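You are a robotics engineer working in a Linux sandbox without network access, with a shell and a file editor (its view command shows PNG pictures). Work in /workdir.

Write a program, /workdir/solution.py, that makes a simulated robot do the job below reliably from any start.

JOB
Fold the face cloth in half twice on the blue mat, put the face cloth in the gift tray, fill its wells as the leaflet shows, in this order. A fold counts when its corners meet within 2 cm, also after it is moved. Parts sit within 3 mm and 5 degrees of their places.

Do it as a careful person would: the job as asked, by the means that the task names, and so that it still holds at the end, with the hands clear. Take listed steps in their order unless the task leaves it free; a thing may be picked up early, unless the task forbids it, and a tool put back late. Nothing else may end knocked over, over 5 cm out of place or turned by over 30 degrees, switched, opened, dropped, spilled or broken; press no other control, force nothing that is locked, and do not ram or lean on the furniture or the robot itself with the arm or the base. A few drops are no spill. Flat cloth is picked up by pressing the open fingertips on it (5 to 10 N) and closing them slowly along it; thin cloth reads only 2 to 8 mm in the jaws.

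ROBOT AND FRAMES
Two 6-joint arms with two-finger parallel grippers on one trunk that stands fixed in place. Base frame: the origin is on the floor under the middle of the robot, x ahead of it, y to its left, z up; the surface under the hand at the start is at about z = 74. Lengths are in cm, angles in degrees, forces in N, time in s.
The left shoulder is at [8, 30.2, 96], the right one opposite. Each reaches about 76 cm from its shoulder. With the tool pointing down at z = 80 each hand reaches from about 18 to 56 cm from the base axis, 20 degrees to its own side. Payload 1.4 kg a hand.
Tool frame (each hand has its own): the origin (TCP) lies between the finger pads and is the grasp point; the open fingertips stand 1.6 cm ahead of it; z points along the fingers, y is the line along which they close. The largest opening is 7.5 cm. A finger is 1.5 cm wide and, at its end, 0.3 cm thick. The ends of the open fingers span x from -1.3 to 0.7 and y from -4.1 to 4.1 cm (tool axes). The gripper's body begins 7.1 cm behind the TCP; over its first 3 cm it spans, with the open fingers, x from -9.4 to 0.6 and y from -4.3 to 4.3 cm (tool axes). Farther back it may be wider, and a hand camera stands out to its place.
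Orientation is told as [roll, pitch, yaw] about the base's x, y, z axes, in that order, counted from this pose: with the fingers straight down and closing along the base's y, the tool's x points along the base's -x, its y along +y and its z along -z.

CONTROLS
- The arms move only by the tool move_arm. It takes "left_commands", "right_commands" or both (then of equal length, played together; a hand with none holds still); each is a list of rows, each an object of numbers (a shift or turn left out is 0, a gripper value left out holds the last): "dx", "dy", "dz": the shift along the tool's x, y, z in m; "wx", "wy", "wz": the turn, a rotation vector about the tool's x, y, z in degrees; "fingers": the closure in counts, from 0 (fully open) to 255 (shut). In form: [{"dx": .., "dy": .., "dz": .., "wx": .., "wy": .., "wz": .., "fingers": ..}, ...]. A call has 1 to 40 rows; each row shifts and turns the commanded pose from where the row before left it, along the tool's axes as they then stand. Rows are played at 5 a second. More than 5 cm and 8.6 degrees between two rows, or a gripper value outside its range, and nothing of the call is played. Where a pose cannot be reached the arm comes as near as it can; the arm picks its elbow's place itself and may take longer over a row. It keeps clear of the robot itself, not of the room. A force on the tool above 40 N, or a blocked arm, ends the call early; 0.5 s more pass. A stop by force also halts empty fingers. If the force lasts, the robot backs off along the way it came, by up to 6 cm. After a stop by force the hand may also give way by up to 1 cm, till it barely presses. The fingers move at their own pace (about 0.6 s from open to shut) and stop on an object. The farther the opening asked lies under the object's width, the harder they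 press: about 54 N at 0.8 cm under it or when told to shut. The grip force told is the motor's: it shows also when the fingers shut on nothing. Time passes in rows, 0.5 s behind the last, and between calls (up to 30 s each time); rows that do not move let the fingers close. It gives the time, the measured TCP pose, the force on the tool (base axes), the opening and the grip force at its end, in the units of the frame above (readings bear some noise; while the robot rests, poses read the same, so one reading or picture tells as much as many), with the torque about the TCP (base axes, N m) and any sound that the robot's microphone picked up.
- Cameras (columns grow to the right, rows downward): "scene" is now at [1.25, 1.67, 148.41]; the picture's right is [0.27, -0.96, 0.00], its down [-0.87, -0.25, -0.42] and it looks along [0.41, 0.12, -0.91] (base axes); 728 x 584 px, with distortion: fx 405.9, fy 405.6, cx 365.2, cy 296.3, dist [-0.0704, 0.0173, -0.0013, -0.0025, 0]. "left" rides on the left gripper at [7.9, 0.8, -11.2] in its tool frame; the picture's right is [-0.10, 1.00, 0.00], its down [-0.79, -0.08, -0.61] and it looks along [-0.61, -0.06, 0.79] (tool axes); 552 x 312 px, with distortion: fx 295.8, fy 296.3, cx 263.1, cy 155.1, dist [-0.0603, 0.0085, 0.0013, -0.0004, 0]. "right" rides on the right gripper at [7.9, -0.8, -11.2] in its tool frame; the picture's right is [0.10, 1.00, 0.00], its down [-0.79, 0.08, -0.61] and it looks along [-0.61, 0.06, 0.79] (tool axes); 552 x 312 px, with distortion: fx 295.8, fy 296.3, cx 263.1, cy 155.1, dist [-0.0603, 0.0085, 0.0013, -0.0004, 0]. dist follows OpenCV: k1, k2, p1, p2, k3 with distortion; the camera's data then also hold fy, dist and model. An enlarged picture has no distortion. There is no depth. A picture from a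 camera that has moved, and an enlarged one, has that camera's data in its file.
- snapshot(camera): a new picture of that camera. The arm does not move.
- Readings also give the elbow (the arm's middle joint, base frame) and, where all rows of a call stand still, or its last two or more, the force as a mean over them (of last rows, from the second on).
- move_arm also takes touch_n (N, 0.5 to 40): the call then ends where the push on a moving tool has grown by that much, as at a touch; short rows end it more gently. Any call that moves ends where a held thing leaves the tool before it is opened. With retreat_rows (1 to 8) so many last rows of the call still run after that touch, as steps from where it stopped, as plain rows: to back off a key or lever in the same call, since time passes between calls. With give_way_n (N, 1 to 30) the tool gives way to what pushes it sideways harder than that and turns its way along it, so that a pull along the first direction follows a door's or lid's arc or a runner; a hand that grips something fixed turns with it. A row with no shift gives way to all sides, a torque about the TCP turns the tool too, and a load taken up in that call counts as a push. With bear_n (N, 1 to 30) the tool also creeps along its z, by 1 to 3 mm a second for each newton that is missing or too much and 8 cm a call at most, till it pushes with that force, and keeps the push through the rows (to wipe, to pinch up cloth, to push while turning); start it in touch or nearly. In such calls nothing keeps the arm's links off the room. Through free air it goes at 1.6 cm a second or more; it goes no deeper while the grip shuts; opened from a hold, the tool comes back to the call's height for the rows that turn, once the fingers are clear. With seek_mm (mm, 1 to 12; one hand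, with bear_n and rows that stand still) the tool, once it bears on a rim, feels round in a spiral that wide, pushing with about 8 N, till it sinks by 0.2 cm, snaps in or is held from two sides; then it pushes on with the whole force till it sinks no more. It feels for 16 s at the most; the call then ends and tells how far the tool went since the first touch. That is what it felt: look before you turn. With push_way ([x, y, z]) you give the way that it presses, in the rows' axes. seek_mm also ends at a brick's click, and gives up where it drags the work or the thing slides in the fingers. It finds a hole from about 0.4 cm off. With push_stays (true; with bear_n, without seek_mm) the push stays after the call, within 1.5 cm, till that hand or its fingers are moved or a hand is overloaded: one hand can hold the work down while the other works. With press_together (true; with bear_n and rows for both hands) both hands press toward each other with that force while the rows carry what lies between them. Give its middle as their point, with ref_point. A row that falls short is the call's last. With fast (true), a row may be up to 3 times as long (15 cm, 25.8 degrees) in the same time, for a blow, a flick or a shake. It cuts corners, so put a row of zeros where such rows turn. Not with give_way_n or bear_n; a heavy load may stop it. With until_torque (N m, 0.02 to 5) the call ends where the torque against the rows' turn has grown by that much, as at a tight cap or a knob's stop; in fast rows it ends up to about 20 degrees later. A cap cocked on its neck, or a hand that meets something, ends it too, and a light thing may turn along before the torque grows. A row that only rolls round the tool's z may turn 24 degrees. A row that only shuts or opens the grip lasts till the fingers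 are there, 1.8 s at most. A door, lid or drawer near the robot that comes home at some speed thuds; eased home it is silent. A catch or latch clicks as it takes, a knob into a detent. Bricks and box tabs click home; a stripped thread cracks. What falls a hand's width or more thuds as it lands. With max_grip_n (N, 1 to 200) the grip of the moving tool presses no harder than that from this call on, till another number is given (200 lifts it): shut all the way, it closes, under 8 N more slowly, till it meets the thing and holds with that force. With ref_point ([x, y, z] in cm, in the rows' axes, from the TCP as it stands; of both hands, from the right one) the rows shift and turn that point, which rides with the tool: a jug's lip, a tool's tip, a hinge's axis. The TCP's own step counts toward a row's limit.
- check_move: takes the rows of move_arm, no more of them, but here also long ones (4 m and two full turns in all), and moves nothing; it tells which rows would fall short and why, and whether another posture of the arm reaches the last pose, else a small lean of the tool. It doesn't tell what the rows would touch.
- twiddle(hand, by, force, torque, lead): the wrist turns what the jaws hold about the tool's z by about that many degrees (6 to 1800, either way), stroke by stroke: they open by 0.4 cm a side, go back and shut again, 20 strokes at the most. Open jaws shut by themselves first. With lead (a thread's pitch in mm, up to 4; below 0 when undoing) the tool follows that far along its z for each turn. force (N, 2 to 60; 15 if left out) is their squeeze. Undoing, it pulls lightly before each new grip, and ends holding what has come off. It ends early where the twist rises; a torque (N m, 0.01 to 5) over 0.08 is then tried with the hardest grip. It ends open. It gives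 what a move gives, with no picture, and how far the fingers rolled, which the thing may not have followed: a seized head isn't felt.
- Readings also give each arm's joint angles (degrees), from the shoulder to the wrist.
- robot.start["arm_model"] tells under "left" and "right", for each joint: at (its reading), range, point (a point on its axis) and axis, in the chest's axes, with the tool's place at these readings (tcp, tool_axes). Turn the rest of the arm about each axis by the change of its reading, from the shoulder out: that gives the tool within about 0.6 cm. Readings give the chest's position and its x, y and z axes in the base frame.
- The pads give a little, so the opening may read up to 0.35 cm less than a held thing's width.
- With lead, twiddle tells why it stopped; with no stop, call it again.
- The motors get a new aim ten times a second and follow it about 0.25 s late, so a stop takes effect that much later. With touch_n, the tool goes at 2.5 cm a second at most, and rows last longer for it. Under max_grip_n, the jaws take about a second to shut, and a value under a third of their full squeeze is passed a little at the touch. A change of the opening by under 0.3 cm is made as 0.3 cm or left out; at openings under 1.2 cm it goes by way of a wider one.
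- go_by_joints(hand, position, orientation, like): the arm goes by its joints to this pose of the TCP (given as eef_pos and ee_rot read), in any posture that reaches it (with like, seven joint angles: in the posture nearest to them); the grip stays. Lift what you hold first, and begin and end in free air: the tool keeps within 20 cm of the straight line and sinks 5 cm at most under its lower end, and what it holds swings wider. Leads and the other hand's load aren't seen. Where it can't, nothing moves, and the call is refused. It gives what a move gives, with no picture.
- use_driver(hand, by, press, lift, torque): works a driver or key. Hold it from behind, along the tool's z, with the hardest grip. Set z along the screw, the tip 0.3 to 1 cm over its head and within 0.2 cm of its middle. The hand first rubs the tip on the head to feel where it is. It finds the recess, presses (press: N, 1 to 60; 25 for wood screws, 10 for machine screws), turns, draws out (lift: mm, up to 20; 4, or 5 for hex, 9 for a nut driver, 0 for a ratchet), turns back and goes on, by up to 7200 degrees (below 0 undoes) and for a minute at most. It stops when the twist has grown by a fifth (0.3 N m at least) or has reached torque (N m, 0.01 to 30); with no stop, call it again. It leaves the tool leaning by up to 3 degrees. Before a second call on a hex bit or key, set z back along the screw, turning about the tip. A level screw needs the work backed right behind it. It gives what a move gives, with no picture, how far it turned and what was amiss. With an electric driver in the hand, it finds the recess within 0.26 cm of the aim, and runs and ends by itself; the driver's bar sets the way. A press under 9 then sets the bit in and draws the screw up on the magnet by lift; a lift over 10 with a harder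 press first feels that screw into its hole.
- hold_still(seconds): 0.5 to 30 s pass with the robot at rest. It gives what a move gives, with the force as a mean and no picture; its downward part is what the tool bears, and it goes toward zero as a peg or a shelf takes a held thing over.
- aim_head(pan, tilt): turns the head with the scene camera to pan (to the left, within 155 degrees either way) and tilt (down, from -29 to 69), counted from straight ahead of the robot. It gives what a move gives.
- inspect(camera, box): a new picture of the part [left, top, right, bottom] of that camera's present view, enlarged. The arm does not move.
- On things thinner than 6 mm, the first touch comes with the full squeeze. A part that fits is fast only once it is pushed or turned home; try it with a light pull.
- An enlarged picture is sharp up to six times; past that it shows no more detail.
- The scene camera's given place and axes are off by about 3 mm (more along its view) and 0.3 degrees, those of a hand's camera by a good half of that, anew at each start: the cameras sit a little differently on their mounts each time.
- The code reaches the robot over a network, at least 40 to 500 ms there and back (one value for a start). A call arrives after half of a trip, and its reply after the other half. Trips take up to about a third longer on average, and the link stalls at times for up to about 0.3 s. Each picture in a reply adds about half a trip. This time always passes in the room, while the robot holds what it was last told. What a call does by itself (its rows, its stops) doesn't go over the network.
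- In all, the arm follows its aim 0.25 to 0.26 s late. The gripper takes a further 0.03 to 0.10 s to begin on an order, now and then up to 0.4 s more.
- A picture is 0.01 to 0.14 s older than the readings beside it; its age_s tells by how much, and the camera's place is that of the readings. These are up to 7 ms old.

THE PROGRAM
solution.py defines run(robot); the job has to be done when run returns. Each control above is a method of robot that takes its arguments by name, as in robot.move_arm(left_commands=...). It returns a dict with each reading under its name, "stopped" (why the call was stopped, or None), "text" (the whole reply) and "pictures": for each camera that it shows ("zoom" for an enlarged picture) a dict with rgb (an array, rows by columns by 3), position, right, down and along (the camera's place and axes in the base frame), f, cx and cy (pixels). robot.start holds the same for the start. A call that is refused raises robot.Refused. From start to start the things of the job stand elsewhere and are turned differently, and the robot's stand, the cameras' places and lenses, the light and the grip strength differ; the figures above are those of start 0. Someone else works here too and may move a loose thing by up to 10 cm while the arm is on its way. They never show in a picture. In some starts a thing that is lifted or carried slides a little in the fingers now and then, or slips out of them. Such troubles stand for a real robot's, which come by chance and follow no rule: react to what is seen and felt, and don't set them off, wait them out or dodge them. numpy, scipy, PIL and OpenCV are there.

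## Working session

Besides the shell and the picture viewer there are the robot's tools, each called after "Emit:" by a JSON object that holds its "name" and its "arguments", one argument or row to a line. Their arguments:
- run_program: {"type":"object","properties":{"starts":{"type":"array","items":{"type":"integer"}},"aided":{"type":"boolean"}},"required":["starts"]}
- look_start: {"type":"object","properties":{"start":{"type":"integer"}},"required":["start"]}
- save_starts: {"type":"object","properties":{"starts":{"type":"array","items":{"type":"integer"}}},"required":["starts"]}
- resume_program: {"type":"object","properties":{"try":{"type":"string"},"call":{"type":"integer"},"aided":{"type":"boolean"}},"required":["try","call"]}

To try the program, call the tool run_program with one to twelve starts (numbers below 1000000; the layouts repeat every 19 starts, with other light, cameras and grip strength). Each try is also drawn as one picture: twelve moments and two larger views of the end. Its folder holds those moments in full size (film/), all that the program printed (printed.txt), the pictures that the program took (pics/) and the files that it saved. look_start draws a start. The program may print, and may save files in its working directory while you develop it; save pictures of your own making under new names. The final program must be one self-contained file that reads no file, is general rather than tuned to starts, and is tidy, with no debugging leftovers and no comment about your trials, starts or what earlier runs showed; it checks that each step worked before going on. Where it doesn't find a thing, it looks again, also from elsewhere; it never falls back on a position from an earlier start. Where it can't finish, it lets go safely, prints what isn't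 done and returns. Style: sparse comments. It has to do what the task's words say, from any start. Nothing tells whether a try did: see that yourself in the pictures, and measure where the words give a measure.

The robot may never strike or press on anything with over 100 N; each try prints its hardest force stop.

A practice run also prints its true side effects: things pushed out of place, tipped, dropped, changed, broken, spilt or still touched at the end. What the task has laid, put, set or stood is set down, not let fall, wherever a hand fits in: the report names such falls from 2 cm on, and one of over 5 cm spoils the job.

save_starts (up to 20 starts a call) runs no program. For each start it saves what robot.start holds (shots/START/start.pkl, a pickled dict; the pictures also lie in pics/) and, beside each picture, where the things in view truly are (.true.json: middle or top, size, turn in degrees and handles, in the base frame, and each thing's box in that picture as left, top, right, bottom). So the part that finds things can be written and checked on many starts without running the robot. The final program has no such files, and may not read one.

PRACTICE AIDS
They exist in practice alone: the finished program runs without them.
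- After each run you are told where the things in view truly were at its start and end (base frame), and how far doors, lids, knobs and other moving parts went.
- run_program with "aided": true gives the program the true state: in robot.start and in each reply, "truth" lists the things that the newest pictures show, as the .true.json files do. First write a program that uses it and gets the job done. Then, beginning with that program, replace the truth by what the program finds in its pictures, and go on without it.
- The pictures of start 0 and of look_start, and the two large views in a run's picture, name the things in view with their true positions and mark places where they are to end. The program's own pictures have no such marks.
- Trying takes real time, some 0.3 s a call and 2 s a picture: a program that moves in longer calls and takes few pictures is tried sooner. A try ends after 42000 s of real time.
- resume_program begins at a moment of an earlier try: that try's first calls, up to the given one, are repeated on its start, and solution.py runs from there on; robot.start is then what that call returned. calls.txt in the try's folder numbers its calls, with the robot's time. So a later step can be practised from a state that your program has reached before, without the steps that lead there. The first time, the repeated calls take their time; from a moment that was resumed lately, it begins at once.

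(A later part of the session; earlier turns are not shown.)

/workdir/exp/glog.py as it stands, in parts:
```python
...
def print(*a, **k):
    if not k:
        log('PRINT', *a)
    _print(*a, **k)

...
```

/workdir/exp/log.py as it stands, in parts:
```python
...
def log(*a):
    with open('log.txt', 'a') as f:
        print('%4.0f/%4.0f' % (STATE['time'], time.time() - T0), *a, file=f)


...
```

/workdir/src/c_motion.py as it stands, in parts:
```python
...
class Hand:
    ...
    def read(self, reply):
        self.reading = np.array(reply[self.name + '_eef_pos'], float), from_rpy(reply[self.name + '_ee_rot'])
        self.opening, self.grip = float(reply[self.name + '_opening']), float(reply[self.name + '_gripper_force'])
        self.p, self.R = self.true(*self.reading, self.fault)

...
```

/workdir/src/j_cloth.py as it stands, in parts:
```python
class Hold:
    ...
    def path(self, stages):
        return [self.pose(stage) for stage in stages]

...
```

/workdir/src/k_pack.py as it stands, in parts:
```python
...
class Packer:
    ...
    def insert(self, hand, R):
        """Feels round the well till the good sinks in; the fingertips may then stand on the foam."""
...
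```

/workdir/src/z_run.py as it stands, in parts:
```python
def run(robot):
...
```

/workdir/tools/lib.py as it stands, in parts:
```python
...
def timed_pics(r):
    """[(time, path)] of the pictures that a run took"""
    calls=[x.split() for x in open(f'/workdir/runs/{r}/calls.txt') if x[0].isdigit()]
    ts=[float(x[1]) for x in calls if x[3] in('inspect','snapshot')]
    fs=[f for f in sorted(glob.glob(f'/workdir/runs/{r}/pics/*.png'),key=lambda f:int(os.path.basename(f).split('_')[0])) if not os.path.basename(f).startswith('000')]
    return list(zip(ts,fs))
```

```bash
cd /workdir; python3 tools/t76.py 037 038 039 2>&1 | cut -c1-170; python3 tools/t78.py 037 038 039 2>&1 | cut -c1-200; cat tools/t67.py
```

```text
037_247 one [ 0.37  1.31 -0.14  1.4 ] mat [-0.   1.2  0.2  1.7  0.5  0.7] 1.7 d [ 0.1 -0.2  0.2 -0.6  0.3 -0.5] 1.2
037_248 one [ 0.34  1.09 -0.36  1.11] mat [-0.2  1.  -0.   2.5  0.1  1.4] 2.5 d [ 0.2 -0.   0.3 -0.4  0.6 -0.6] 2.1
037_249 one [0.63 1.34 0.13 1.31] mat [ 0.3  1.3 -0.3  1.7 -0.3  0.6] 1.7 d [-0.4 -0.5 -0.5 -1.  -0.3 -1. ] 1.4
037_251 one [ 0.22  0.92 -0.83  1.43] mat [-0.2  1.  -0.4  1.5  0.5  0.8] 1.5 d [ 0.1 -0.3  0.1 -0.6 -0.3 -0.7] 0.9
037_253 one [0.25 1.18 0.1  0.79] mat [-0.2  1.  -0.5  1.2  0.3 -0.3] 1.7 d [ 0.2 -0.1  0.3 -0.2 -0.  -0.2] 1.5
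037_255 one [ 0.27  1.01 -0.25  1.49] mat [-0.3  0.9  0.   2.   0.2  0.6] 2.0 d [ 0.4 -0.3  0.7 -0.3  0.9 -0.4] 1.9
037_256 one [ 0.14  1.01 -0.16  0.89] mat [-0.4  0.7 -0.   1.7 -0.   0.1] 1.7 d [ 0.9  0.4  0.7 -0.1  1.2  0. ] 1.7
037_257 one [ 0.46  1.45 -0.15  1.49] mat [ 0.1  1.4 -0.3  1.9  0.   0.9] 1.9 d [ 0.7 -0.1  0.7 -0.2  0.6 -0.5] 1.7
037_259 one [0.92 1.69 0.   1.73] mat [ 0.8  1.6 -0.2  1.4  0.   1. ] 1.8 d [ 0.5 -0.1  0.4 -0.3  0.3 -0.3] 2.0
037_260 one [ 0.35  0.41 -0.52  1.24] mat [ 0.   0.4 -0.8  0.7 -0.3 -0.1] 1.1 d [ 0.2 -0.5 -0.1 -1.  -0.3 -1. ] 1.2
037_261 one [ 0.73  1.28 -0.07  1.4 ] mat [0.3 1.2 0.  1.4 0.2 0.7] 1.4 d [ 0.1  0.  -0.  -0.2  0.2 -0.5] 1.3
037_265 one [ 0.4   0.83 -0.11  0.85] mat [-0.1  0.8 -0.1  1.2  0.3 -0.1] 1.3 d [ 0.5 -0.2  0.7 -0.3  0.6 -0.6] 1.6
038_266 one [ 0.78  1.41 -0.02  1.5 ] mat [ 0.6  1.4 -0.3  1.1 -0.3  0.7] 1.5 d [-0.1 -0.4 -0.2 -0.7 -0.1 -0.9] 1.6
038_276 one [ 0.48  1.48 -0.02  1.6 ] mat [ 0.2  1.4 -0.8  0.7 -0.6 -0.4] 1.9 d [ 0.2 -0.4 -0.1 -0.8  0.  -0.4] 2.1
038_278 one [ 0.48  1.25 -0.23  1.38] mat [ 0.1  1.2 -0.4  2.  -0.3  0.8] 2.0 d [ 0.3 -0.6  0.2 -1.1  0.2 -1.1] 1.2
038_279 one [ 0.6   0.97 -0.09  1.48] mat [ 0.3  1.  -0.3  1.  -0.4 -0.1] 1.3 d [ 0.2 -0.5 -0.2 -0.8  0.1 -0.9] 1.7
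038_280 one [ 0.51  1.6  -0.19  1.6 ] mat [ 0.   1.4 -0.1  1.4  0.2  1. ] 1.4 d [ 0.2 -0.1  0.3 -0.3  0.5 -0.5] 1.3
038_283 one [ 1.58  1.42 -0.42  1.49] mat [ 1.4  1.3 -0.1  0.6  0.1  0.6] 1.9 d [-0.7  0.5 -0.7  0.  -1.1 -0.2] 2.2
/workdir/data/r039_286 IndexError('list index out of range')
039_288 one [ 0.38  1.46 -0.52  1.48] mat [ 0.1  1.5 -0.1  1.6  0.1  0.8] 1.6 d [ 0.3 -0.   0.5 -0.4  0.9 -0.4] 1.5
039_291 one [ 0.36  1.15 -0.29  0.99] mat [-0.2  1.1 -0.5  2.3 -0.4  1.2] 2.3 d [-0.  -0.6  0.  -0.5 -0.1 -0.7] 1.8
039_293 one [ 0.53  1.19 -0.16  1.3 ] mat [ 0.1  1.2 -0.7  1.9 -0.6  1. ] 2.1 d [ 0.  -0.5 -0.3 -0.7 -0.2 -0.8] 1.6
039_294 one [0.28 1.1  0.08 1.2 ] mat [-0.1  1.   0.3  2.  -0.   0.5] 2.0 d [ 0.1 -0.5 -0.  -0.7  0.1 -0.9] 1.6
039_295 one [ 0.35  0.92 -0.07  1.4 ] mat [-0.1  1.  -0.7  0.4 -0.7 -0.3] 1.5 d [ 0.2 -0.2 -0.3 -0.1 -0.2 -0.1] 1.6
039_296 one [ 0.51  0.77 -0.2   1.09] mat [ 0.1  0.8 -0.7  1.1 -0.5  0.1] 1.4 d [ 0.5  0.2  0.2  0.2  0.1 -0. ] 1.4
039_298 one [ 0.73  1.07 -0.21  1.47] mat [ 0.4  1.  -0.7  0.4 -0.5  0. ] 1.4 d [ 0.  -0.1 -0.2 -0.2 -0.  -0.5] 1.7
039_300 one [ 0.5  1.1 -0.2  1.3] mat [ 0.1  1.1 -0.6  1.4 -0.2  0.3] 1.5 d [ 0.5 -0.2  0.9 -0.5  0.6 -0.5] 1.1
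039_301 one [0.06 0.9  0.06 1.  ] mat [-0.3  1.   0.   1.7  0.2  0.1] 1.7 d [ 0.4 -0.2  0.4 -0.3  0.7 -0.8] 2.1
039_302 one [ 0.97  1.03 -0.44  1.29] mat [ 0.9  1.1 -0.1  1.5  0.3  0.9] 1.5 d [-0.6  0.3 -1.  -0.1 -1.4 -0.3] 1.8
039_303 one [ 0.18  0.98 -0.08  1.23] mat [-0.1  0.8 -0.6  0.4 -0.  -2.3] 3.2 d [ 0.5 -0.1  1.  -0.   0.6  0.6] 2.5
mat [ 0.08  1.05 -0.42  1.34 -0.22  0.2 ] [0.31 0.18 0.35 0.65 0.33 0.93]
d [ 0.19 -0.18  0.13 -0.42  0.15 -0.5 ] [0.33 0.28 0.45 0.33 0.56 0.36]
now (np.float64(0.47511199360103606), np.float64(0.3573667711598746), np.float64(1.8371385800183284))
static lead, moving lead, aside, end shift, end run [-0.28  0.12 -0.01  0.12 -0.27] (np.float64(0.3977164092628824), np.float64(0.30094043887147337), np.float64(1.7820354
037_247  1 l lean   0 n 1 sight  1.26 depth 4.5 flap 4.9 drag -0.3 o0.65 onto -0.25 hand -2.6 z4.5 held  1.1 -3.1 open  2.2  0.8 land 3.1 2.1 err  0.6 sum 2.2 t77.0
037_248  1 l lean   0 n 1 sight  0.38 depth 3.4 flap 4.0 drag -0.1 o0.70 onto  0.22 hand -3.4 z4.6 held  2.5 -1.9 open  3.7  2.0 land 4.9 3.8 err  1.5 sum 2.1 t77.1
037_249  1 l lean   0 n 1 sight  0.64 depth 3.6 flap 4.2 drag -0.2 o0.74 onto  0.05 hand -3.3 z4.5 held  1.9 -2.5 open  3.0  2.0 land 3.8 2.7 err  0.5 sum 2.4 t76.9
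037_251  1 l lean  15 n 1 sight  0.51 depth 3.8 flap 4.4 drag -0.3 o0.70 onto  0.12 hand -2.6 z4.6 held  1.4 -3.1 open  2.4  1.0 land 3.2 2.5 err  0.7 sum 1.7 t77.3
037_253  1 l lean   0 n 1 sight  0.80 depth 3.2 flap 3.8 drag  0.0 o1.00 onto  0.09 hand -3.4 z4.5 held -0.1 -1.1 open  3.1  1.4 land 3.7 2.2 err -0.1 sum 2.5 t77.0
037_255  1 l lean  15 n 1 sight  0.39 depth 3.7 flap 4.2 drag -0.1 o0.62 onto -0.10 hand -3.3 z4.7 held  2.3 -2.4 open  3.6  1.9 land 4.5 3.1 err  0.9 sum 2.3 t77.1
037_256  1 l lean   0 n 1 sight  1.02 depth 3.0 flap 3.6 drag -0.2 o0.65 onto -0.05 hand -3.7 z4.5 held  2.6 -1.7 open  3.5  1.6 land 4.7 3.1 err  0.5 sum 2.3 t77.0
037_257  1 l lean   0 n 1 sight  1.13 depth 4.0 flap 4.4 drag -0.4 o0.70 onto -0.16 hand -2.8 z4.6 held  1.2 -3.0 open  2.5  1.1 land 3.4 2.4 err  0.7 sum 2.4 t76.9
037_259  1 l lean   0 n 1 sight  0.90 depth 3.1 flap 3.6 drag -0.1 o0.65 onto  0.17 hand -3.5 z4.6 held  1.7 -2.0 open  2.8  1.7 land 3.3 2.9 err  0.4 sum 2.0 t77.0
037_260  1 l lean   0 n 1 sight  0.37 depth 4.0 flap 4.4 drag -0.2 o0.62 onto  0.62 hand -2.7 z4.5 held  1.2 -2.4 open  2.3  1.3 land 2.9 2.1 err  0.1 sum 1.2 t77.1
037_261  1 l lean   0 n 1 sight  0.53 depth 3.3 flap 3.8 drag -0.1 o0.72 onto  0.10 hand -3.6 z4.6 held  2.1 -1.7 open  3.1  2.0 land 3.9 3.2 err  0.4 sum 1.9 t77.2
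037_265  1 l lean   0 n 1 sight  0.10 depth 4.0 flap 4.6 drag  0.0 o0.93 onto  0.46 hand -2.8 z4.7 held -0.1 -1.3 open  2.6  1.5 land 3.3 2.0 err  0.1 sum 2.1 t77.2
038_266  1 l lean   0 n 1 sight  1.02 depth 3.6 flap 4.0 drag -0.1 o0.63 onto -0.05 hand -3.2 z4.5 held  1.5 -2.1 open  2.3  1.4 land 2.9 2.5 err  0.2 sum 1.8 t77.0
038_276  1 l lean   0 n 1 sight  0.57 depth 4.3 flap 4.6 drag -0.2 o0.61 onto  0.20 hand -2.5 z4.6 held  0.3 -0.9 open  1.5  0.5 land 1.8 0.7 err -0.6 sum 2.5 t76.8
038_278  1 l lean   0 n 1 sight  1.27 depth 3.3 flap 3.8 drag -0.4 o0.68 onto -0.33 hand -3.6 z4.5 held  2.3 -1.9 open  3.6  2.2 land 4.4 3.2 err  0.8 sum 2.4 t77.0
038_279  1 l lean   0 n 1 sight  0.60 depth 3.5 flap 3.8 drag -0.2 o0.67 onto -0.20 hand -3.7 z4.8 held  1.9 -2.1 open  3.1  1.8 land 3.8 2.7 err -0.1 sum 2.1 t76.9
038_280  1 l lean   0 n 1 sight  0.56 depth 4.2 flap 4.5 drag -0.1 o0.65 onto -0.04 hand -3.0 z4.4 held  1.2 -2.8 open  2.2  0.9 land 3.0 2.6 err  0.5 sum 1.8 t77.0
038_283 -1 l lean   0 n 1 sight -0.26 depth 3.7 flap 4.4 drag -0.2 o0.70 onto  0.57 hand -3.3 z4.5 held  1.8 -2.8 open  2.5  0.9 land 2.6 2.6 err -0.1 sum 1.3 t77.4
039_286  1 l lean   0 n 1 sight  0.73 depth 4.2 flap 4.9 drag -0.3 o0.68 onto -0.24 hand -2.9 z4.5 held  2.1 -2.5 open  3.1  1.1 land 4.3 3.3 err  1.4 sum 2.0 t77.1
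039_288  1 l lean  15 n 1 sight  0.57 depth 4.3 flap 4.7 drag -0.1 o0.71 onto  0.22 hand -2.9 z4.4 held  1.3 -3.5 open  2.2  0.9 land 3.1 2.3 err  0.5 sum 2.3 t77.0
039_291  1 l lean   0 n 1 sight  0.73 depth 3.6 flap 4.2 drag -0.1 o0.74 onto  0.29 hand -3.0 z4.5 held  1.7  0.5 open  3.4  2.6 land 4.2 3.2 err  1.2 sum 2.0 t77.1
039_293  1 l lean  15 n 1 sight  0.55 depth 3.1 flap 3.7 drag  0.0 o0.73 onto  0.56 hand -3.5 z4.5 held  2.1 -1.9 open  3.4  1.9 land 4.3 3.4 err  0.8 sum 2.1 t77.1
039_294  1 l lean   0 n 1 sight  0.95 depth 3.1 flap 4.0 drag -0.3 o0.73 onto -0.38 hand -3.4 z4.7 held  2.0 -2.1 open  3.2  1.5 land 4.5 3.0 err  0.7 sum 2.5 t77.3
039_295  1 l lean   0 n 1 sight  0.24 depth 3.3 flap 3.6 drag -0.2 o0.69 onto  0.02 hand -3.9 z4.5 held  1.8 -2.7 open  3.0  2.1 land 3.4 2.7 err -0.5 sum 1.7 t76.9
039_296  1 l lean   0 n 1 sight  0.51 depth 4.1 flap 4.4 drag  0.0 o0.72 onto  0.18 hand -2.9 z4.5 held  1.3 -2.4 open  2.7  1.3 land 3.3 2.3 err  0.2 sum 1.8 t77.1
039_298  1 l lean   0 n 1 sight  0.45 depth 4.3 flap 4.7 drag  0.0 o0.74 onto  0.36 hand -2.7 z4.7 held  0.4 -2.8 open  1.5  0.7 land 2.0 1.6 err -0.3 sum 1.4 t77.0
039_300  1 l lean   0 n 1 sight  0.93 depth 3.4 flap 3.9 drag -0.1 o0.73 onto  0.12 hand -3.7 z4.5 held  2.4  1.5 open  3.6  2.5 land 4.1 3.0 err  0.3 sum 2.2 t77.0
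039_301  1 l lean   0 n 1 sight  0.53 depth 4.2 flap 4.6 drag  0.0 o0.85 onto  0.25 hand -2.9 z4.5 held  0.1 -2.6 open  2.6  1.3 land 3.7 2.1 err  0.4 sum 2.6 t77.1
039_302 -1 l lean   0 n 1 sight -0.22 depth 3.9 flap 4.3 drag -0.4 o0.64 onto  0.15 hand -2.7 z4.4 held  2.1 -2.9 open  2.9  1.2 land 3.2 2.6 err  0.6 sum 1.7 t77.6
039_303  1 l lean -15 n 3 sight  0.30 depth 4.0 flap 4.0 drag  0.0 o0.48 onto  0.32 hand -3.6 z4.7 held  2.5 -0.9 open  2.9  0.1 land 3.2 0.5 err -1.4 sum 3.6 t78.1
"""corners in the fold's own axes after each call of the second fold"""
import sys,re,pickle,numpy as np
for r in sys.argv[1:]:
    L=open('/workdir/'+r+'/log.txt').read().split('\n')
    st={}
    with open('/workdir/'+r+'/state.pkl','rb') as f:
        while True:
            try: st.update(pickle.load(f))
            except EOFError: break
    _,ahead,side=list(st.values())[0]
    i=[k for k,l in enumerate(L) if '== fold_once' in l][0];j=[k for k,l in enumerate(L) if '== fold_twice' in l][0]
    a=np.radians(ahead);M=np.array([[np.cos(a),np.sin(a)],[side*np.sin(a),-side*np.cos(a)]])
    C=lambda l:np.array(eval(re.search(r'\[\[.*\]\]',l)[0]))
    c0=C(L[i]);u=c0[:,:2]@M.T;order=np.lexsort((c0[:,2],u[:,1]<u[:,1].mean()));order=order[[0,1,3,2]];o=c0[order[0],:2]
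    print('#',r,'side',side,order)
    for l in L[i:j+1]:
        m=re.search(r' (\d+r) .*?([lr])\[([-\d. ]+)\] e(\[.*?\]) Fz(\S+) o(\S+)',l)
        if 'shortfall' in l and '<' in l or 'sighted' in l: print('     ',l[10:60])
        if '[[' in l and m and 'quad' not in l:
            c=C(l)[order];p=np.array(m[3].split(),float)
            print(m[1].rjust(3),m[2],'(%.1f %.1f %.1f)'%(*(M@(p[:2]-o)),p[2]-74),'o'+m[6],*('%d(%.1f %.1f %.1f)'%(k,*(M@(q[:2]-o)),q[2]-74) for k,q in zip((1,2,3,0),c)),re.search(r't(\d+\.\d)',l)[0])
```

```bash
cd /workdir; cat tools/lib.py | head -60; cat tools/fake.py; cat tools/mont.py; grep -n "onto_end" -B3 -A8 data/r039_291/log.txt | cut -c1-220
```

```text
import json,pickle,glob,os,sys
from PIL import Image
def load(*fs):
    g=sys._getframe(1).f_globals
    for f in fs: exec(compile(open('/workdir/src/'+f+'.py').read(),f,'exec'),g)
def pic(path):
    import numpy as np
    d=json.load(open(path.replace('.png','.json'))); d['rgb']=np.array(Image.open(path).convert('RGB')); return d
def sheet(ims,cols,path='/workdir/pics/a.png',w=None):
    import numpy as np
    ims=[Image.fromarray(np.asarray(i)) if not isinstance(i,Image.Image) else i for i in ims]
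    if w: ims=[i.resize((w,int(i.height*w/i.width)),Image.LANCZOS) for i in ims]
    W=max(i.width for i in ims);rows=[ims[k:k+cols] for k in range(0,len(ims),cols)]
    H=[max(i.height for i in r) for r in rows]
    S=Image.new('RGB',(W*min(cols,len(ims)),sum(H)))
    for j,r in enumerate(rows):
        for k,i in enumerate(r): S.paste(i,(W*k,sum(H[:j])))
    S.save(path)
def asview(d,V):
    v=V.__new__(V); v.__dict__.update(d); return v
def timed_pics(r):
    """[(time, path)] of the pictures that a run took"""
    calls=[x.split() for x in open(f'/workdir/runs/{r}/calls.txt') if x[0].isdigit()]
    ts=[float(x[1]) for x in calls if x[3] in('inspect','snapshot')]
    fs=[f for f in sorted(glob.glob(f'/workdir/runs/{r}/pics/*.png'),key=lambda f:int(os.path.basename(f).split('_')[0])) if not os.path.basename(f).startswith('000')]
    return list(zip(ts,fs))
"""Offline stand-in: a Worker filled from a saved survey, with no robot behind it."""
import sys; sys.path.insert(0,'/workdir/tools')
exec(open('/workdir/tools/t9.py').read().split("if __name__")[0])
load('b_kin','c_motion','g_clothsee','h_room','i_worker','j_cloth','k_pack')
class Robot:
    class Refused(Exception): pass
    def __init__(s,n): s.start=pickle.load(open(f'/workdir/shots/{n}/start.pkl','rb'));s.rows=0;s.calls=0
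    def aim_head(s,**k): pass
    def move_arm(s,left_commands=None,right_commands=None,**k):
        s.calls+=1;s.rows+=len(left_commands or right_commands);out={'stopped':None}
        for r in (left_commands or [])+(right_commands or []):
            assert np.linalg.norm([r.get(k,0) for k in('dx','dy','dz')])<.05 and np.linalg.norm([r.get(k,0) for k in('wx','wy','wz')])<8.6,r
        for h in s.w.hands: out.update({h.name+'_eef_pos':h.order[0],h.name+'_ee_rot':to_rpy(h.order[1]),h.name+'_gripper_force':20,h.name+'_opening':max(h.width,.4)})
        return out
def worker(n):
    d=pickle.load(open(f'/workdir/data/survey{n}.pkl','rb'));r=Robot(n);w=r.w=Worker(r);w.d=d
    w.snap=lambda h=None:asview(d['scene'],View);w.park();w.find_mat()
    w.note_tray(Tray(d['wood'][0]));w.board=Board(d['wood'][1]);w.room.put('board',[w.board.box()]);w.ground=Ground(w.board,w.tray,False)
    F=pickle.load(open('/workdir/data/found%d.pkl'%n,'rb'))
    for g in w.goods: w.place(Found(g,*F[g.name][:3]))
    w.zoom=lambda *a:asview(d['face cloth'],View)
    return w
def states(run):
    out={}
    with open(f'/workdir/runs/{run}/state.pkl','rb') as f:
        while True:
            try: out.update(pickle.load(f))
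            except EOFError: return out
def hand_view(run,path):
    """a run's hand picture with its calibrated camera, and the hand"""
    name='left' if 'left' in path else 'right';start=Robot(0).start;h=Hand(name,start);v0=View(start['pictures'][name]);p,R=h.reading
    mount=R.T@(v0.pos-p),R.T@v0.R;v=View(pic(path));R=v.R@mount[1].T;p=v.pos-R@mount[0]
    h.fault=np.array(next(iter(states(run).values()))[0][name=='right']);v.pos,v.R=h.camera(mount,(p,R),h.fault);h.p,h.R=h.true(p,R,h.fault)
    return v,h
def run_mat(run):
    v=View(pic(timed_pics(run)[0][1]));return mat_colour(v,cover(v,[at(rectangle((18,35),(42,20)),MAT_Z)]))
"""montage: mont.py out cols files..."""
import sys,cv2,numpy as np
ims=[cv2.imread(f) for f in sys.argv[3:]];c=int(sys.argv[2])
h,w=312,552
out=[]
for f,im in zip(sys.argv[3:],ims):
    s=min(w/im.shape[1],h/im.shape[0]);im=cv2.resize(im,None,fx=s,fy=s);t=np.zeros((h,w,3),np.uint8);t[:im.shape[0],:im.shape[1]]=im[:h,:w]
    cv2.putText(t,f.split('start')[-1],(3,14),0,0.45,(0,255,255),1);out.append(t)
while len(out)%c: out.append(np.zeros((h,w,3),np.uint8))
cv2.imwrite(sys.argv[1],np.vstack([np.hstack(out[i:i+c]) for i in range(0,len(out),c)]))
95- 166/ 744 < pinch True
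96- 167/ 755    4r  l[34.  17.2 79.5] e[-1 -2 -4] Fz-2 o0.74 [[32.9,19.3,81.2],[26.6,-1.4,74.4],[26.7,-2.4,76.0],[30.9,17.9,81.6]] o0.42 t81.6
97- 170/ 780    12r  l[31.1  2.8 81.8] e[ 0 -4 -2] Fz0 o0.70 [[29.8,4.5,83.9],[26.5,-1.4,74.4],[26.6,-2.4,76.0],[27.4,1.9,83.2]] o0.27 t83.9
98: 170/ 781     onto_end 0.29
99- 172/ 792    4r  l[30.5 -0.2 79.4] e[ 1 -3 -1] Fz0 o0.70 [[28.1,0.0,81.2],[26.5,-1.4,74.4],[26.5,-2.4,75.9],[26.9,-1.1,80.7]] o0.24 t81.4
100- 173/ 798    1r  l[30.4  0.  79.4] e[ 0 -1  0] Fz0 o0.70 [[28.0,0.3,81.3],[26.5,-1.4,74.4],[26.5,-2.4,75.9],[26.8,-0.8,80.8]] o0.25 t81.3
101- 173/ 805    1r  l[30.2 -0.2 78.5] e[-1  1  1] Fz1 o0.70 [[27.9,-0.2,80.3],[26.5,-1.4,74.4],[26.5,-2.4,75.9],[26.8,-1.2,79.9]] o0.25 t80.3
102- 174/ 812    1r  l[30.2 -0.2 78.5] e[0 1 1] Fz1 o4.29 [[26.5,-2.0,78.3],[26.6,-1.4,74.4],[26.5,-2.4,75.8],[26.0,-2.7,78.1]] o0.25 t79.1
103- 177/ 826    11r  l[28.7 -7.  84.1] e[-1 -1  0] Fz0 o4.29 [[25.9,-2.5,76.0],[26.6,-1.4,74.3],[26.2,-2.4,74.7],[25.6,-3.5,75.2]] o0.27 t77.1
104- 185/ 839    36r  l[-8.7 59.4 99.5] e[-3 -3  5] Fz0 o4.29 [[25.9,-2.5,76.0],[26.6,-1.4,74.3],[26.2,-2.4,74.7],[25.6,-3.5,75.2]] o0.27 t77.1
105- 185/ 841 == fold_twice [[25.9,-2.5,76.0],[26.6,-1.4,74.3],[26.2,-2.4,74.7],[25.6,-3.5,75.2]] o0.27 t77.1 1 1-0(0.4 1.2) 2-1(-0.2 -1.1) 3-0(-0.1 -1.0) 3-2(-0.3 -1.2) max 2.3
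106- 185/ 842     wood Tray [ 36.8 -20.9 -11. ] 0.96
```

```bash
cd /workdir; cat src/c_motion.py; cat tools/t71.py
```

```text
class Mishap(Exception):
    """A step did not work."""


def persist(step, back_off, done, most):
    """Repeats a step until the work is done, and backs off after each mishap."""
    mishap = None
    for _ in range(most):
        try:
            if mishap:
                print('Trying again, as %s.' % mishap)
                back_off()
            mishap = None
            step()
        except Mishap as raised:
            mishap = raised
        if done():
            return
    raise mishap or Mishap('the tries ran out')


class Hand:
    """One arm. Its joints read with constant errors, which are learnt from its camera's pictures of the tray."""
    # Joint offsets, turn and shift of the arm's base, turn and shift of the camera's mount.
    FAULT_SPREAD = np.array([0.6, 0.6, 0.7, 2.5, 2.5, 3.0] + [0.3] * 3 + [0.5] * 3 + [0.2] * 6)
    PLAY = np.array([0.25] * 3 + [0.1] * 3)

    def __init__(self, name, start):
        self.name, self.side = name, 1 if name == 'left' else -1
        self.kin = Kinematics(start['arm_model'][name], np.array(start['chest position'], float))
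        self.fault, self.looks, self.load = np.zeros(18), [], None
        self.read(start)
        self.resync()
        self.width = self.opening

    def forget(self):
        self.fault, self.looks = np.zeros(18), []
        self.p, self.R = self.reading
        self.resync()

    def read(self, reply):
        self.reading = np.array(reply[self.name + '_eef_pos'], float), from_rpy(reply[self.name + '_ee_rot'])
        self.opening, self.grip = float(reply[self.name + '_opening']), float(reply[self.name + '_gripper_force'])
        self.p, self.R = self.true(*self.reading, self.fault)

    def resync(self):
        self.order, self.aim = self.reading, (self.p, self.R)

    def true(self, p, R, fault):
        """Where the tool truly is when it is read at this pose."""
        _, points, axes = self.kin.chain(p, R)
        spins = [axis * offset for axis, offset in zip(axes, fault)]
        for point, spin in zip(points[::-1] + [at((40, 0), MAT_Z)], spins[::-1] + [fault[6:9]]):
            Q = from_rotvec(spin)
            p, R = point + apply(Q, p - point), Q @ R
        return p + fault[9:12], R

    def told(self, p, R, rounds=4):
        """The pose to ask for, to get the tool truly to this one."""
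        q, Q = p, R
        for _ in range(rounds):
            a, A = self.true(q, Q, self.fault)
            q, Q = q + p - a, R @ A.swapaxes(-1, -2) @ Q
        return q, Q

    def margin(self, p, R):
        return self.kin.margin(*self.told(p, R, 1))

    def camera(self, mount, reading, fault):
        p, R = self.true(*reading, fault)
        return p + R @ (mount[0] + fault[15:]), R @ from_rotvec(fault[12:15]) @ mount[1]

    def learn(self, view, covariance):
        """Takes in a picture whose camera has been put in its true place."""
        def misses(fault):
            found = [fault / self.FAULT_SPREAD]
            for view, weight in self.looks:
                p, R = self.camera(view.mount, view.reading, fault)
                found.append(weight @ np.r_[to_rotvec(R @ view.R.T), p - view.pos])
            return np.concatenate(found)
        self.looks.append((view, np.linalg.cholesky(np.linalg.inv(covariance + np.diag(self.PLAY ** 2))).T))
        self.fault = least_squares(misses, self.fault, loss='soft_l1', f_scale=2, diff_step=1e-4, max_nfev=8).x
        self.p, self.R = self.true(*self.reading, self.fault)
        self.aim = self.true(*self.order, self.fault)

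    def rows_to(self, order, count, width):
        (start, axes), rows = self.order, []
        whole = to_rotvec(axes.T @ order[1])
        for share in np.arange(1, count + 1) / count:
            p, R = self.order
            q, Q = self.kin.within_reach(start + (order[0] - start) * share, axes @ from_rotvec(whole * share))
            shift, spin = R.T @ (q - p), to_rotvec(R.T @ Q)
            shift, spin = (v * min(1, most / (np.linalg.norm(v) + 1e-9)) for v, most in ((shift, 4.95), (spin, 8.5)))
            rows.append(dict(zip(('dx', 'dy', 'dz', 'wx', 'wy', 'wz'), np.r_[(shift / 100).round(5), spin.round(2)].tolist())))
            if width != self.width:
                rows[-1]['fingers'] = counts(self.width + (width - self.width) * share)
            self.order = p + R @ shift, R @ from_rotvec(spin)
        self.width = width
        return rows


def counts(width):
    return int(round(255 * (1 - np.clip(width, 0, 7.5) / 7.5)))


class Body:
    """The robot's calls, in true poses."""

    def __init__(self, robot):
        self.robot = robot
        self.hands = self.left, self.right = Hand('left', robot.start), Hand('right', robot.start)

    def note(self, reply):
        for hand in self.hands:
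            if hand.name + '_eef_pos' in reply:
                hand.read(reply)
        return reply

    def play(self, rows, may_stop=False, **options):
        for first in range(0, max(map(len, rows.values())), 40):
            commands = {hand.name + '_commands': some[first:first + 40] for hand, some in rows.items()}
            try:
                reply = self.note(self.robot.move_arm(**commands, **options))
            except self.robot.Refused as refusal:
                reply = {'stopped': 'a move was refused: %s' % refusal}
            stop = reply['stopped'] or next((key for key in reply if 'out of reach' in key), None)
            if stop or 'bear_n' in options:
                for hand in rows:
                    hand.resync()
            if stop and not may_stop:
                raise Mishap(stop)
            if stop:
                return stop

    def move(self, paths, step=4.3, spin=7.5, **options):
        """Straight lines through {hand: [(place, axes), ...]}, the hands in step; a third entry is the opening."""
        rows = {hand: [] for hand in paths}
        for goals in zip(*paths.values()):
            orders = [hand.told(np.asarray(goal[0], float), goal[1]) for hand, goal in zip(paths, goals)]
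            count = max(max(dist(p, hand.order[0]) / step, np.linalg.norm(to_rotvec(hand.order[1].T @ R)) / spin)
                        for hand, (p, R) in zip(paths, orders))
            for hand, goal, order in zip(paths, goals, orders):
                rows[hand] += hand.rows_to(order, max(1, int(np.ceil(count))), goal[2] if len(goal) > 2 else hand.width)
                hand.aim = np.asarray(goal[0], float), goal[1]
        return self.play(rows, **options)

    def go(self, hand, p, R=None, **options):
        return self.move({hand: [(p, hand.aim[1] if R is None else R)]}, **options)

    def stay(self, hand, count, **options):
        return self.play({hand: [{'dx': 0.0}] * count}, **options)

    def hold_still(self, seconds):
        self.note(self.robot.hold_still(seconds=seconds))

    def jaws(self, hands, width, **options):
        for hand in hands:
            hand.width = width
        return self.play({hand: [{'fingers': counts(width)}] for hand in hands}, **options)

    def settle(self, hands, within=0.12, rounds=3):
        """Makes up for what the soft joints leave the tools short of their aims."""
        aims = {hand: [hand.aim] for hand in hands}
        for _ in range(rounds):
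            if all(dist(hand.p, hand.aim[0]) < within for hand in hands):
                break
            for hand in hands:
                hand.resync()
            self.move(aims)

    def snap(self, hand=None):
        camera = hand.name if hand else 'scene'
        view = View(self.note(self.robot.snapshot(camera=camera))['pictures'][camera])
        if hand:
            p, R = view.reading = hand.reading
            view.mount = R.T @ (view.pos - p), R.T @ view.R
            view.pos, view.R = hand.camera(view.mount, view.reading, hand.fault)
        return view

    def zoom(self, view, points, pad=6):
        px = view.project(np.reshape(points, (-1, 3)))
        lo = np.clip(px.min(0) - pad, 0, [view.w - 20, view.h - 20])
        hi = np.clip(px.max(0) + pad, lo + 19, [view.w - 1, view.h - 1])
        box = [int(lo[0]), int(lo[1]), int(hi[0]), int(hi[1])]
        return View(self.note(self.robot.inspect(camera='scene', box=box))['pictures']['zoom'])
"""corners in the fold's own axes after each call of the second fold"""
import sys,re,pickle,numpy as np
for r in sys.argv[1:]:
    L=open('/workdir/'+r+'/log.txt').read().split('\n')
    st={}
    with open('/workdir/'+r+'/state.pkl','rb') as f:
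        while True:
            try: st.update(pickle.load(f))
            except EOFError: break
    _,ahead,side=list(st.values())[0]
    i=[k for k,l in enumerate(L) if '== fold_twice' in l][0];j=[k for k,l in enumerate(L) if '== to_tray' in l][0]
    a=np.radians(ahead);M=np.array([[np.cos(a),np.sin(a)],[side*np.sin(a),-side*np.cos(a)]])
    C=lambda l:np.array(eval(re.search(r'\[\[.*\]\]',l)[0]))
    c0=C([l for l in L if '== fold_once' in l][0]);u=c0[:,:2]@M.T;order=np.lexsort((c0[:,2],u[:,1]<u[:,1].mean()));order=order[[0,1,3,2]];o=C(L[i])[order[0],:2]
    print('#',r,'side',side,order)
    for l in L[i:j+1]:
        m=re.search(r' (\d+r) .*?([lr])\[([-\d. ]+)\] e(\[.*?\]) Fz(\S+) o(\S+)',l)
        if 'shortfall' in l and '<' in l or 'sighted' in l: print('     ',l[10:60])
        if '[[' in l and m and 'quad' not in l:
            c=C(l)[order];p=np.array(m[3].split(),float)
            print(m[1].rjust(3),m[2],'(%.1f %.1f %.1f)'%(*(M@(p[:2]-o)),p[2]-74),'o'+m[6],*('%d(%.1f %.1f %.1f)'%(k,*(M@(q[:2]-(o if k==1 else c[0,:2]))),q[2]-74) for k,q in zip((1,2,3,0),c)),re.search(r't(\d+\.\d)',l)[0])
```

```bash
cd /workdir; cat > tools/t109.py <<'E'
"""paths of the hand pictures at onto_end"""
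import sys,re,glob;sys.path.insert(0,'/workdir/tools')
from lib import timed_pics
def onto_pic(run):
    r=run.replace('_','_start');L=open('/workdir/data/r%s/log.txt'%run).read().split('\n')
    t=float([l for l in L if 'onto_end' in l][-1].split('/')[0])
    return min(((abs(a-t),f) for a,f in timed_pics(r) if 'left' in f or 'right' in f))[1]
if __name__=='__main__':
    print(*[onto_pic(r) for r in sys.argv[1:]])
E
python3 tools/mont.py pics/a.png 3 $(python3 tools/t109.py 039_286 039_291 039_293 039_295 039_298 039_296 039_301 039_302 039_303); python3 tools/t71.py data/r039_291 data/r039_295 data/r039_302 | cut -c1-150
```

```text
# data/r039_291 side 1 [1 2 3 0]
 1r r (8.6 41.5 24.0) o7.49 1(0.0 0.0 0.3) 2(-0.2 1.1 0.7) 3(-0.5 2.3 1.2) 0(-0.4 1.2 2.0) t77.1
16r r (2.2 -1.8 6.6) o7.49 1(0.0 0.0 0.3) 2(-0.2 1.1 0.7) 3(-0.5 2.3 1.2) 0(-0.4 1.2 2.0) t77.1
          sighted right 0.90 [26.4  0.5 74. ] -11 lean 0
 1r r (1.3 -1.8 4.0) o7.49 1(0.0 0.0 0.3) 2(-0.2 1.1 0.7) 3(-0.5 2.3 1.2) 0(-0.4 1.2 2.0) t77.1
 1r r (1.1 -1.8 3.6) o7.49 1(0.0 0.0 0.3) 2(-0.2 1.1 0.7) 3(-0.5 2.3 1.2) 0(-0.4 1.2 2.0) t77.1
 7r r (1.0 -1.8 2.7) o7.49 1(0.0 0.0 0.3) 2(-0.2 1.1 0.7) 3(-0.5 2.3 1.2) 0(-0.3 1.3 2.0) t77.1
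 7r r (1.0 -1.8 2.6) o7.49 1(0.0 0.0 0.3) 2(-0.2 1.1 0.7) 3(-0.5 2.3 1.2) 0(-0.3 1.3 2.0) t77.1
10r r (4.4 -1.5 2.7) o1.34 1(4.8 -0.0 1.0) 2(-0.3 0.4 1.1) 3(-1.0 1.9 2.1) 0(-1.0 1.2 3.3) t78.6
 1r r (4.6 -1.6 3.5) o1.28 1(5.0 -0.2 1.6) 2(-0.3 0.5 1.8) 3(-1.0 2.0 2.8) 0(-0.9 1.3 3.9) t79.3
12r r (10.5 -1.9 15.3) o1.25 1(11.0 -0.8 13.2) 2(-0.3 0.4 13.3) 3(-1.2 2.0 14.1) 0(-1.3 1.3 15.2) t91.1
 1r r (10.6 -2.1 16.6) o1.22 1(11.3 -0.9 14.5) 2(-0.3 0.4 14.6) 3(-1.2 1.9 15.4) 0(-1.3 1.3 16.5) t92.2
15r r (13.5 20.0 17.0) o1.22 1(14.0 21.0 15.1) 2(-0.3 0.4 15.3) 3(-1.2 1.9 16.0) 0(-1.4 1.3 17.2) t92.9
10r r (8.4 20.1 6.7) o1.22 1(9.0 21.3 4.9) 2(-0.2 0.4 5.1) 3(-1.2 2.0 5.8) 0(-1.3 1.3 7.0) t82.7
 7r r (8.0 19.8 5.2) o1.18 1(7.8 20.9 3.8) 2(-0.2 0.4 4.0) 3(-0.3 1.9 5.5) 0(0.3 1.3 6.3) t81.6
 1r r (7.1 20.0 5.0) o1.15 1(6.9 21.1 3.6) 2(-0.2 0.4 3.8) 3(-0.2 2.0 5.4) 0(0.5 1.3 6.1) t81.3
 1r r (6.8 20.2 4.4) o1.15 1(6.6 21.3 3.1) 2(-0.1 0.3 3.3) 3(-0.1 1.9 4.8) 0(0.5 1.3 5.6) t80.8
 7r r (4.6 20.3 5.2) o5.44 1(1.8 22.7 0.8) 2(-0.2 0.5 1.3) 3(-0.3 1.7 1.7) 0(1.1 0.6 5.1) t79.2
 5r r (4.6 20.3 11.1) o5.44 1(1.8 22.7 0.8) 2(-0.2 0.5 1.2) 3(-0.4 1.7 1.7) 0(-0.5 0.5 2.5) t77.8
 1r r (4.6 20.3 11.1) o4.03 1(1.8 22.7 0.8) 2(-0.2 0.5 1.2) 3(-0.4 1.7 1.7) 0(-0.5 0.5 2.5) t77.8
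 1r r (4.6 20.2 11.9) o4.03 1(1.8 22.7 0.8) 2(-0.2 0.5 1.2) 3(-0.4 1.7 1.7) 0(-0.5 0.5 2.5) t77.8
18r r (8.4 41.6 24.0) o4.03 1(1.8 22.7 0.8) 2(-0.2 0.5 1.2) 3(-0.4 1.7 1.7) 0(-0.5 0.5 2.5) t77.8
# data/r039_295 side 1 [1 2 3 0]
 1r l (-35.9 -46.5 24.9) o7.48 1(0.0 0.0 0.4) 2(-0.1 1.0 1.0) 3(-0.7 0.4 1.6) 0(-0.7 -0.3 2.9) t76.9
22r l (2.9 -4.0 6.5) o7.48 1(0.0 0.0 0.4) 2(-0.1 1.0 1.0) 3(-0.7 0.4 1.6) 0(-0.7 -0.3 2.9) t76.9
          sighted left 1.04 [30. 19. 74.] 1 lean 0
 1r l (1.6 -4.0 4.0) o7.48 1(0.0 0.0 0.4) 2(-0.1 1.0 1.0) 3(-0.7 0.4 1.6) 0(-0.7 -0.3 2.9) t76.9
 1r l (1.9 -4.0 3.5) o7.48 1(0.0 0.0 0.4) 2(-0.1 1.0 1.0) 3(-0.7 0.4 1.6) 0(-0.7 -0.3 2.9) t76.9
 1r l (2.1 -3.9 3.5) o7.48 1(0.0 0.0 0.4) 2(-0.1 1.0 1.0) 3(-0.7 0.4 1.6) 0(-0.7 -0.3 2.9) t76.9
 1r l (1.9 -3.8 3.6) o7.48 1(0.0 0.0 0.4) 2(-0.1 1.0 1.0) 3(-0.7 0.4 1.6) 0(-0.7 -0.3 2.9) t76.9
 7r l (1.9 -3.8 2.7) o7.48 1(0.0 0.0 0.4) 2(-0.1 1.0 1.0) 3(-0.7 0.4 1.6) 0(-0.7 -0.3 2.9) t76.9
 7r l (1.9 -3.8 2.3) o7.46 1(0.0 0.0 0.4) 2(-0.1 1.0 1.0) 3(-0.6 0.4 1.6) 0(-0.5 -0.2 3.0) t77.0
10r l (5.5 -3.0 2.5) o1.30 1(3.2 -0.1 1.6) 2(0.0 1.5 2.1) 3(-0.0 0.8 2.8) 0(0.1 0.1 4.1) t78.5
 1r l (5.2 -3.3 3.5) o1.20 1(3.0 -0.5 2.7) 2(0.1 1.6 3.1) 3(0.0 1.0 3.7) 0(0.2 0.3 5.0) t79.4
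12r l (11.0 -3.7 15.8) o1.18 1(9.0 -0.8 14.6) 2(0.1 1.6 15.0) 3(-0.2 1.0 15.5) 0(-0.2 0.4 16.8) t91.8
 1r l (11.5 -3.6 16.6) o1.18 1(9.4 -0.6 15.4) 2(0.0 1.7 15.8) 3(-0.2 1.1 16.3) 0(-0.3 0.5 17.6) t92.5
19r l (6.6 20.4 17.0) o1.13 1(4.1 18.8 15.4) 2(-1.5 -0.2 15.7) 3(-0.7 -0.3 16.5) 0(0.2 -0.6 17.3) t92.4
10r l (8.4 15.3 7.0) o1.13 1(6.1 13.6 5.5) 2(-1.5 -0.1 5.9) 3(-0.7 -0.2 6.7) 0(0.2 -0.6 7.4) t82.5
 7r l (9.2 14.7 5.2) o1.08 1(7.1 12.7 4.4) 2(-1.7 0.1 4.6) 3(-1.0 0.5 5.4) 0(-0.4 0.9 6.4) t81.4
 1r l (8.6 14.2 4.9) o1.06 1(6.7 12.1 4.2) 2(-1.9 0.2 4.4) 3(-1.1 0.6 5.2) 0(-0.5 1.0 6.2) t81.2
 1r l (8.5 14.0 4.4) o1.06 1(6.7 11.8 3.8) 2(-1.9 0.2 4.0) 3(-1.1 0.7 4.8) 0(-0.6 1.2 5.7) t80.8
 7r l (9.0 11.9 5.1) o5.40 1(6.0 8.7 0.8) 2(-0.9 -0.0 1.2) 3(0.1 -0.5 4.0) 0(-0.2 0.7 4.5) t79.0
 5r l (9.1 12.0 10.8) o5.40 1(5.9 8.6 0.8) 2(-0.8 -0.0 1.3) 3(0.1 -1.0 1.7) 0(0.6 -0.8 2.4) t77.7
 1r l (9.1 12.1 10.9) o4.00 1(5.9 8.6 0.8) 2(-0.8 -0.0 1.3) 3(0.1 -1.0 1.7) 0(0.6 -0.8 2.4) t77.7
 1r l (9.2 12.1 12.0) o4.00 1(5.9 8.6 0.8) 2(-0.8 -0.0 1.3) 3(0.1 -1.0 1.7) 0(0.6 -0.8 2.4) t77.7
30r l (-36.0 -46.9 25.1) o4.00 1(5.9 8.6 0.8) 2(-0.8 -0.0 1.3) 3(0.1 -1.0 1.7) 0(0.6 -0.8 2.4) t77.7
# data/r039_302 side -1 [0 3 2 1]
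 1r l (-39.5 22.8 25.1) o7.51 1(0.0 0.0 0.3) 2(0.9 1.1 0.7) 3(-0.1 1.5 1.1) 0(0.3 0.9 2.6) t77.6
37r l (2.2 -2.5 6.4) o7.51 1(0.0 0.0 0.3) 2(0.9 1.1 0.7) 3(-0.1 1.5 1.1) 0(0.3 0.9 2.6) t77.6
          sighted left 0.78 [30.1 33.1 74. ] -1 lean 15
 1r l (1.4 -2.6 3.7) o7.51 1(0.0 0.0 0.3) 2(0.9 1.1 0.7) 3(-0.1 1.5 1.1) 0(0.3 0.9 2.6) t77.6
 1r l (1.4 -2.7 3.4) o7.51 1(0.0 0.0 0.3) 2(0.9 1.1 0.7) 3(-0.1 1.5 1.1) 0(0.3 0.9 2.6) t77.6
 7r l (1.4 -2.7 2.9) o7.51 1(0.0 0.0 0.3) 2(0.9 1.1 0.7) 3(-0.1 1.5 1.1) 0(0.3 0.9 2.6) t77.6
 7r l (1.4 -2.7 2.4) o7.48 1(0.0 0.0 0.3) 2(0.9 1.1 0.7) 3(-0.0 1.5 1.1) 0(0.4 0.9 2.7) t77.6
10r l (5.0 -2.7 2.4) o1.30 1(4.8 -1.1 0.8) 2(0.7 1.7 1.9) 3(-0.1 2.1 2.1) 0(-0.2 1.6 3.3) t78.6
 1r l (4.6 -2.8 3.4) o1.25 1(4.1 -1.3 1.6) 2(0.8 1.8 2.9) 3(0.2 2.2 3.0) 0(0.1 1.7 4.3) t79.5
12r l (10.4 -2.8 16.0) o1.22 1(10.1 -1.1 13.8) 2(0.6 1.9 15.2) 3(-0.1 2.2 15.1) 0(-0.6 1.7 16.3) t92.1
 1r l (10.7 -2.5 16.5) o1.22 1(10.4 -1.1 14.3) 2(0.6 2.0 15.7) 3(-0.1 2.3 15.6) 0(-0.7 1.8 16.8) t92.6
21r l (3.7 -38.5 16.4) o1.22 1(3.3 -36.2 14.1) 2(1.1 1.7 15.5) 3(0.4 2.1 15.3) 0(-0.3 1.8 16.5) t92.4
10r l (-1.4 -37.6 6.4) o1.19 1(-1.5 -35.0 4.0) 2(1.1 1.6 5.4) 3(0.4 2.0 5.3) 0(-0.3 1.8 6.5) t82.3
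 7r l (-2.1 -37.4 4.7) o1.10 1(-3.4 -34.8 3.5) 2(1.9 1.6 4.5) 3(1.3 1.8 4.7) 0(1.5 1.4 6.2) t80.9
 1r l (-3.1 -37.3 4.8) o1.10 1(-4.4 -34.6 3.7) 2(2.0 1.6 4.6) 3(1.4 1.8 4.8) 0(1.6 1.3 6.3) t81.0
 1r l (-3.2 -37.2 4.2) o1.10 1(-4.5 -34.5 3.1) 2(2.0 1.5 4.0) 3(1.4 1.7 4.2) 0(1.6 1.3 5.7) t80.4
 7r l (-5.6 -36.7 4.8) o5.42 1(-8.4 -33.6 0.8) 2(0.6 1.3 1.1) 3(0.9 1.6 5.0) 0(1.6 0.7 6.2) t80.2
 5r l (-5.4 -36.7 10.8) o5.42 1(-8.5 -33.6 0.8) 2(0.6 1.3 0.9) 3(-0.8 1.6 1.0) 0(-1.0 0.8 2.2) t77.6
 1r l (-5.4 -36.7 10.9) o4.03 1(-8.5 -33.6 0.8) 2(0.6 1.3 0.9) 3(-0.8 1.6 1.0) 0(-1.0 0.8 2.2) t77.6
 1r l (-5.4 -36.7 12.0) o4.03 1(-8.5 -33.6 0.8) 2(0.6 1.3 0.9) 3(-0.8 1.6 1.0) 0(-1.0 0.8 2.2) t77.6
36r l (-39.8 22.1 24.8) o4.03 1(-8.5 -33.6 0.8) 2(0.6 1.3 0.9) 3(-0.8 1.6 1.0) 0(-1.0 0.8 2.2) t77.6
```

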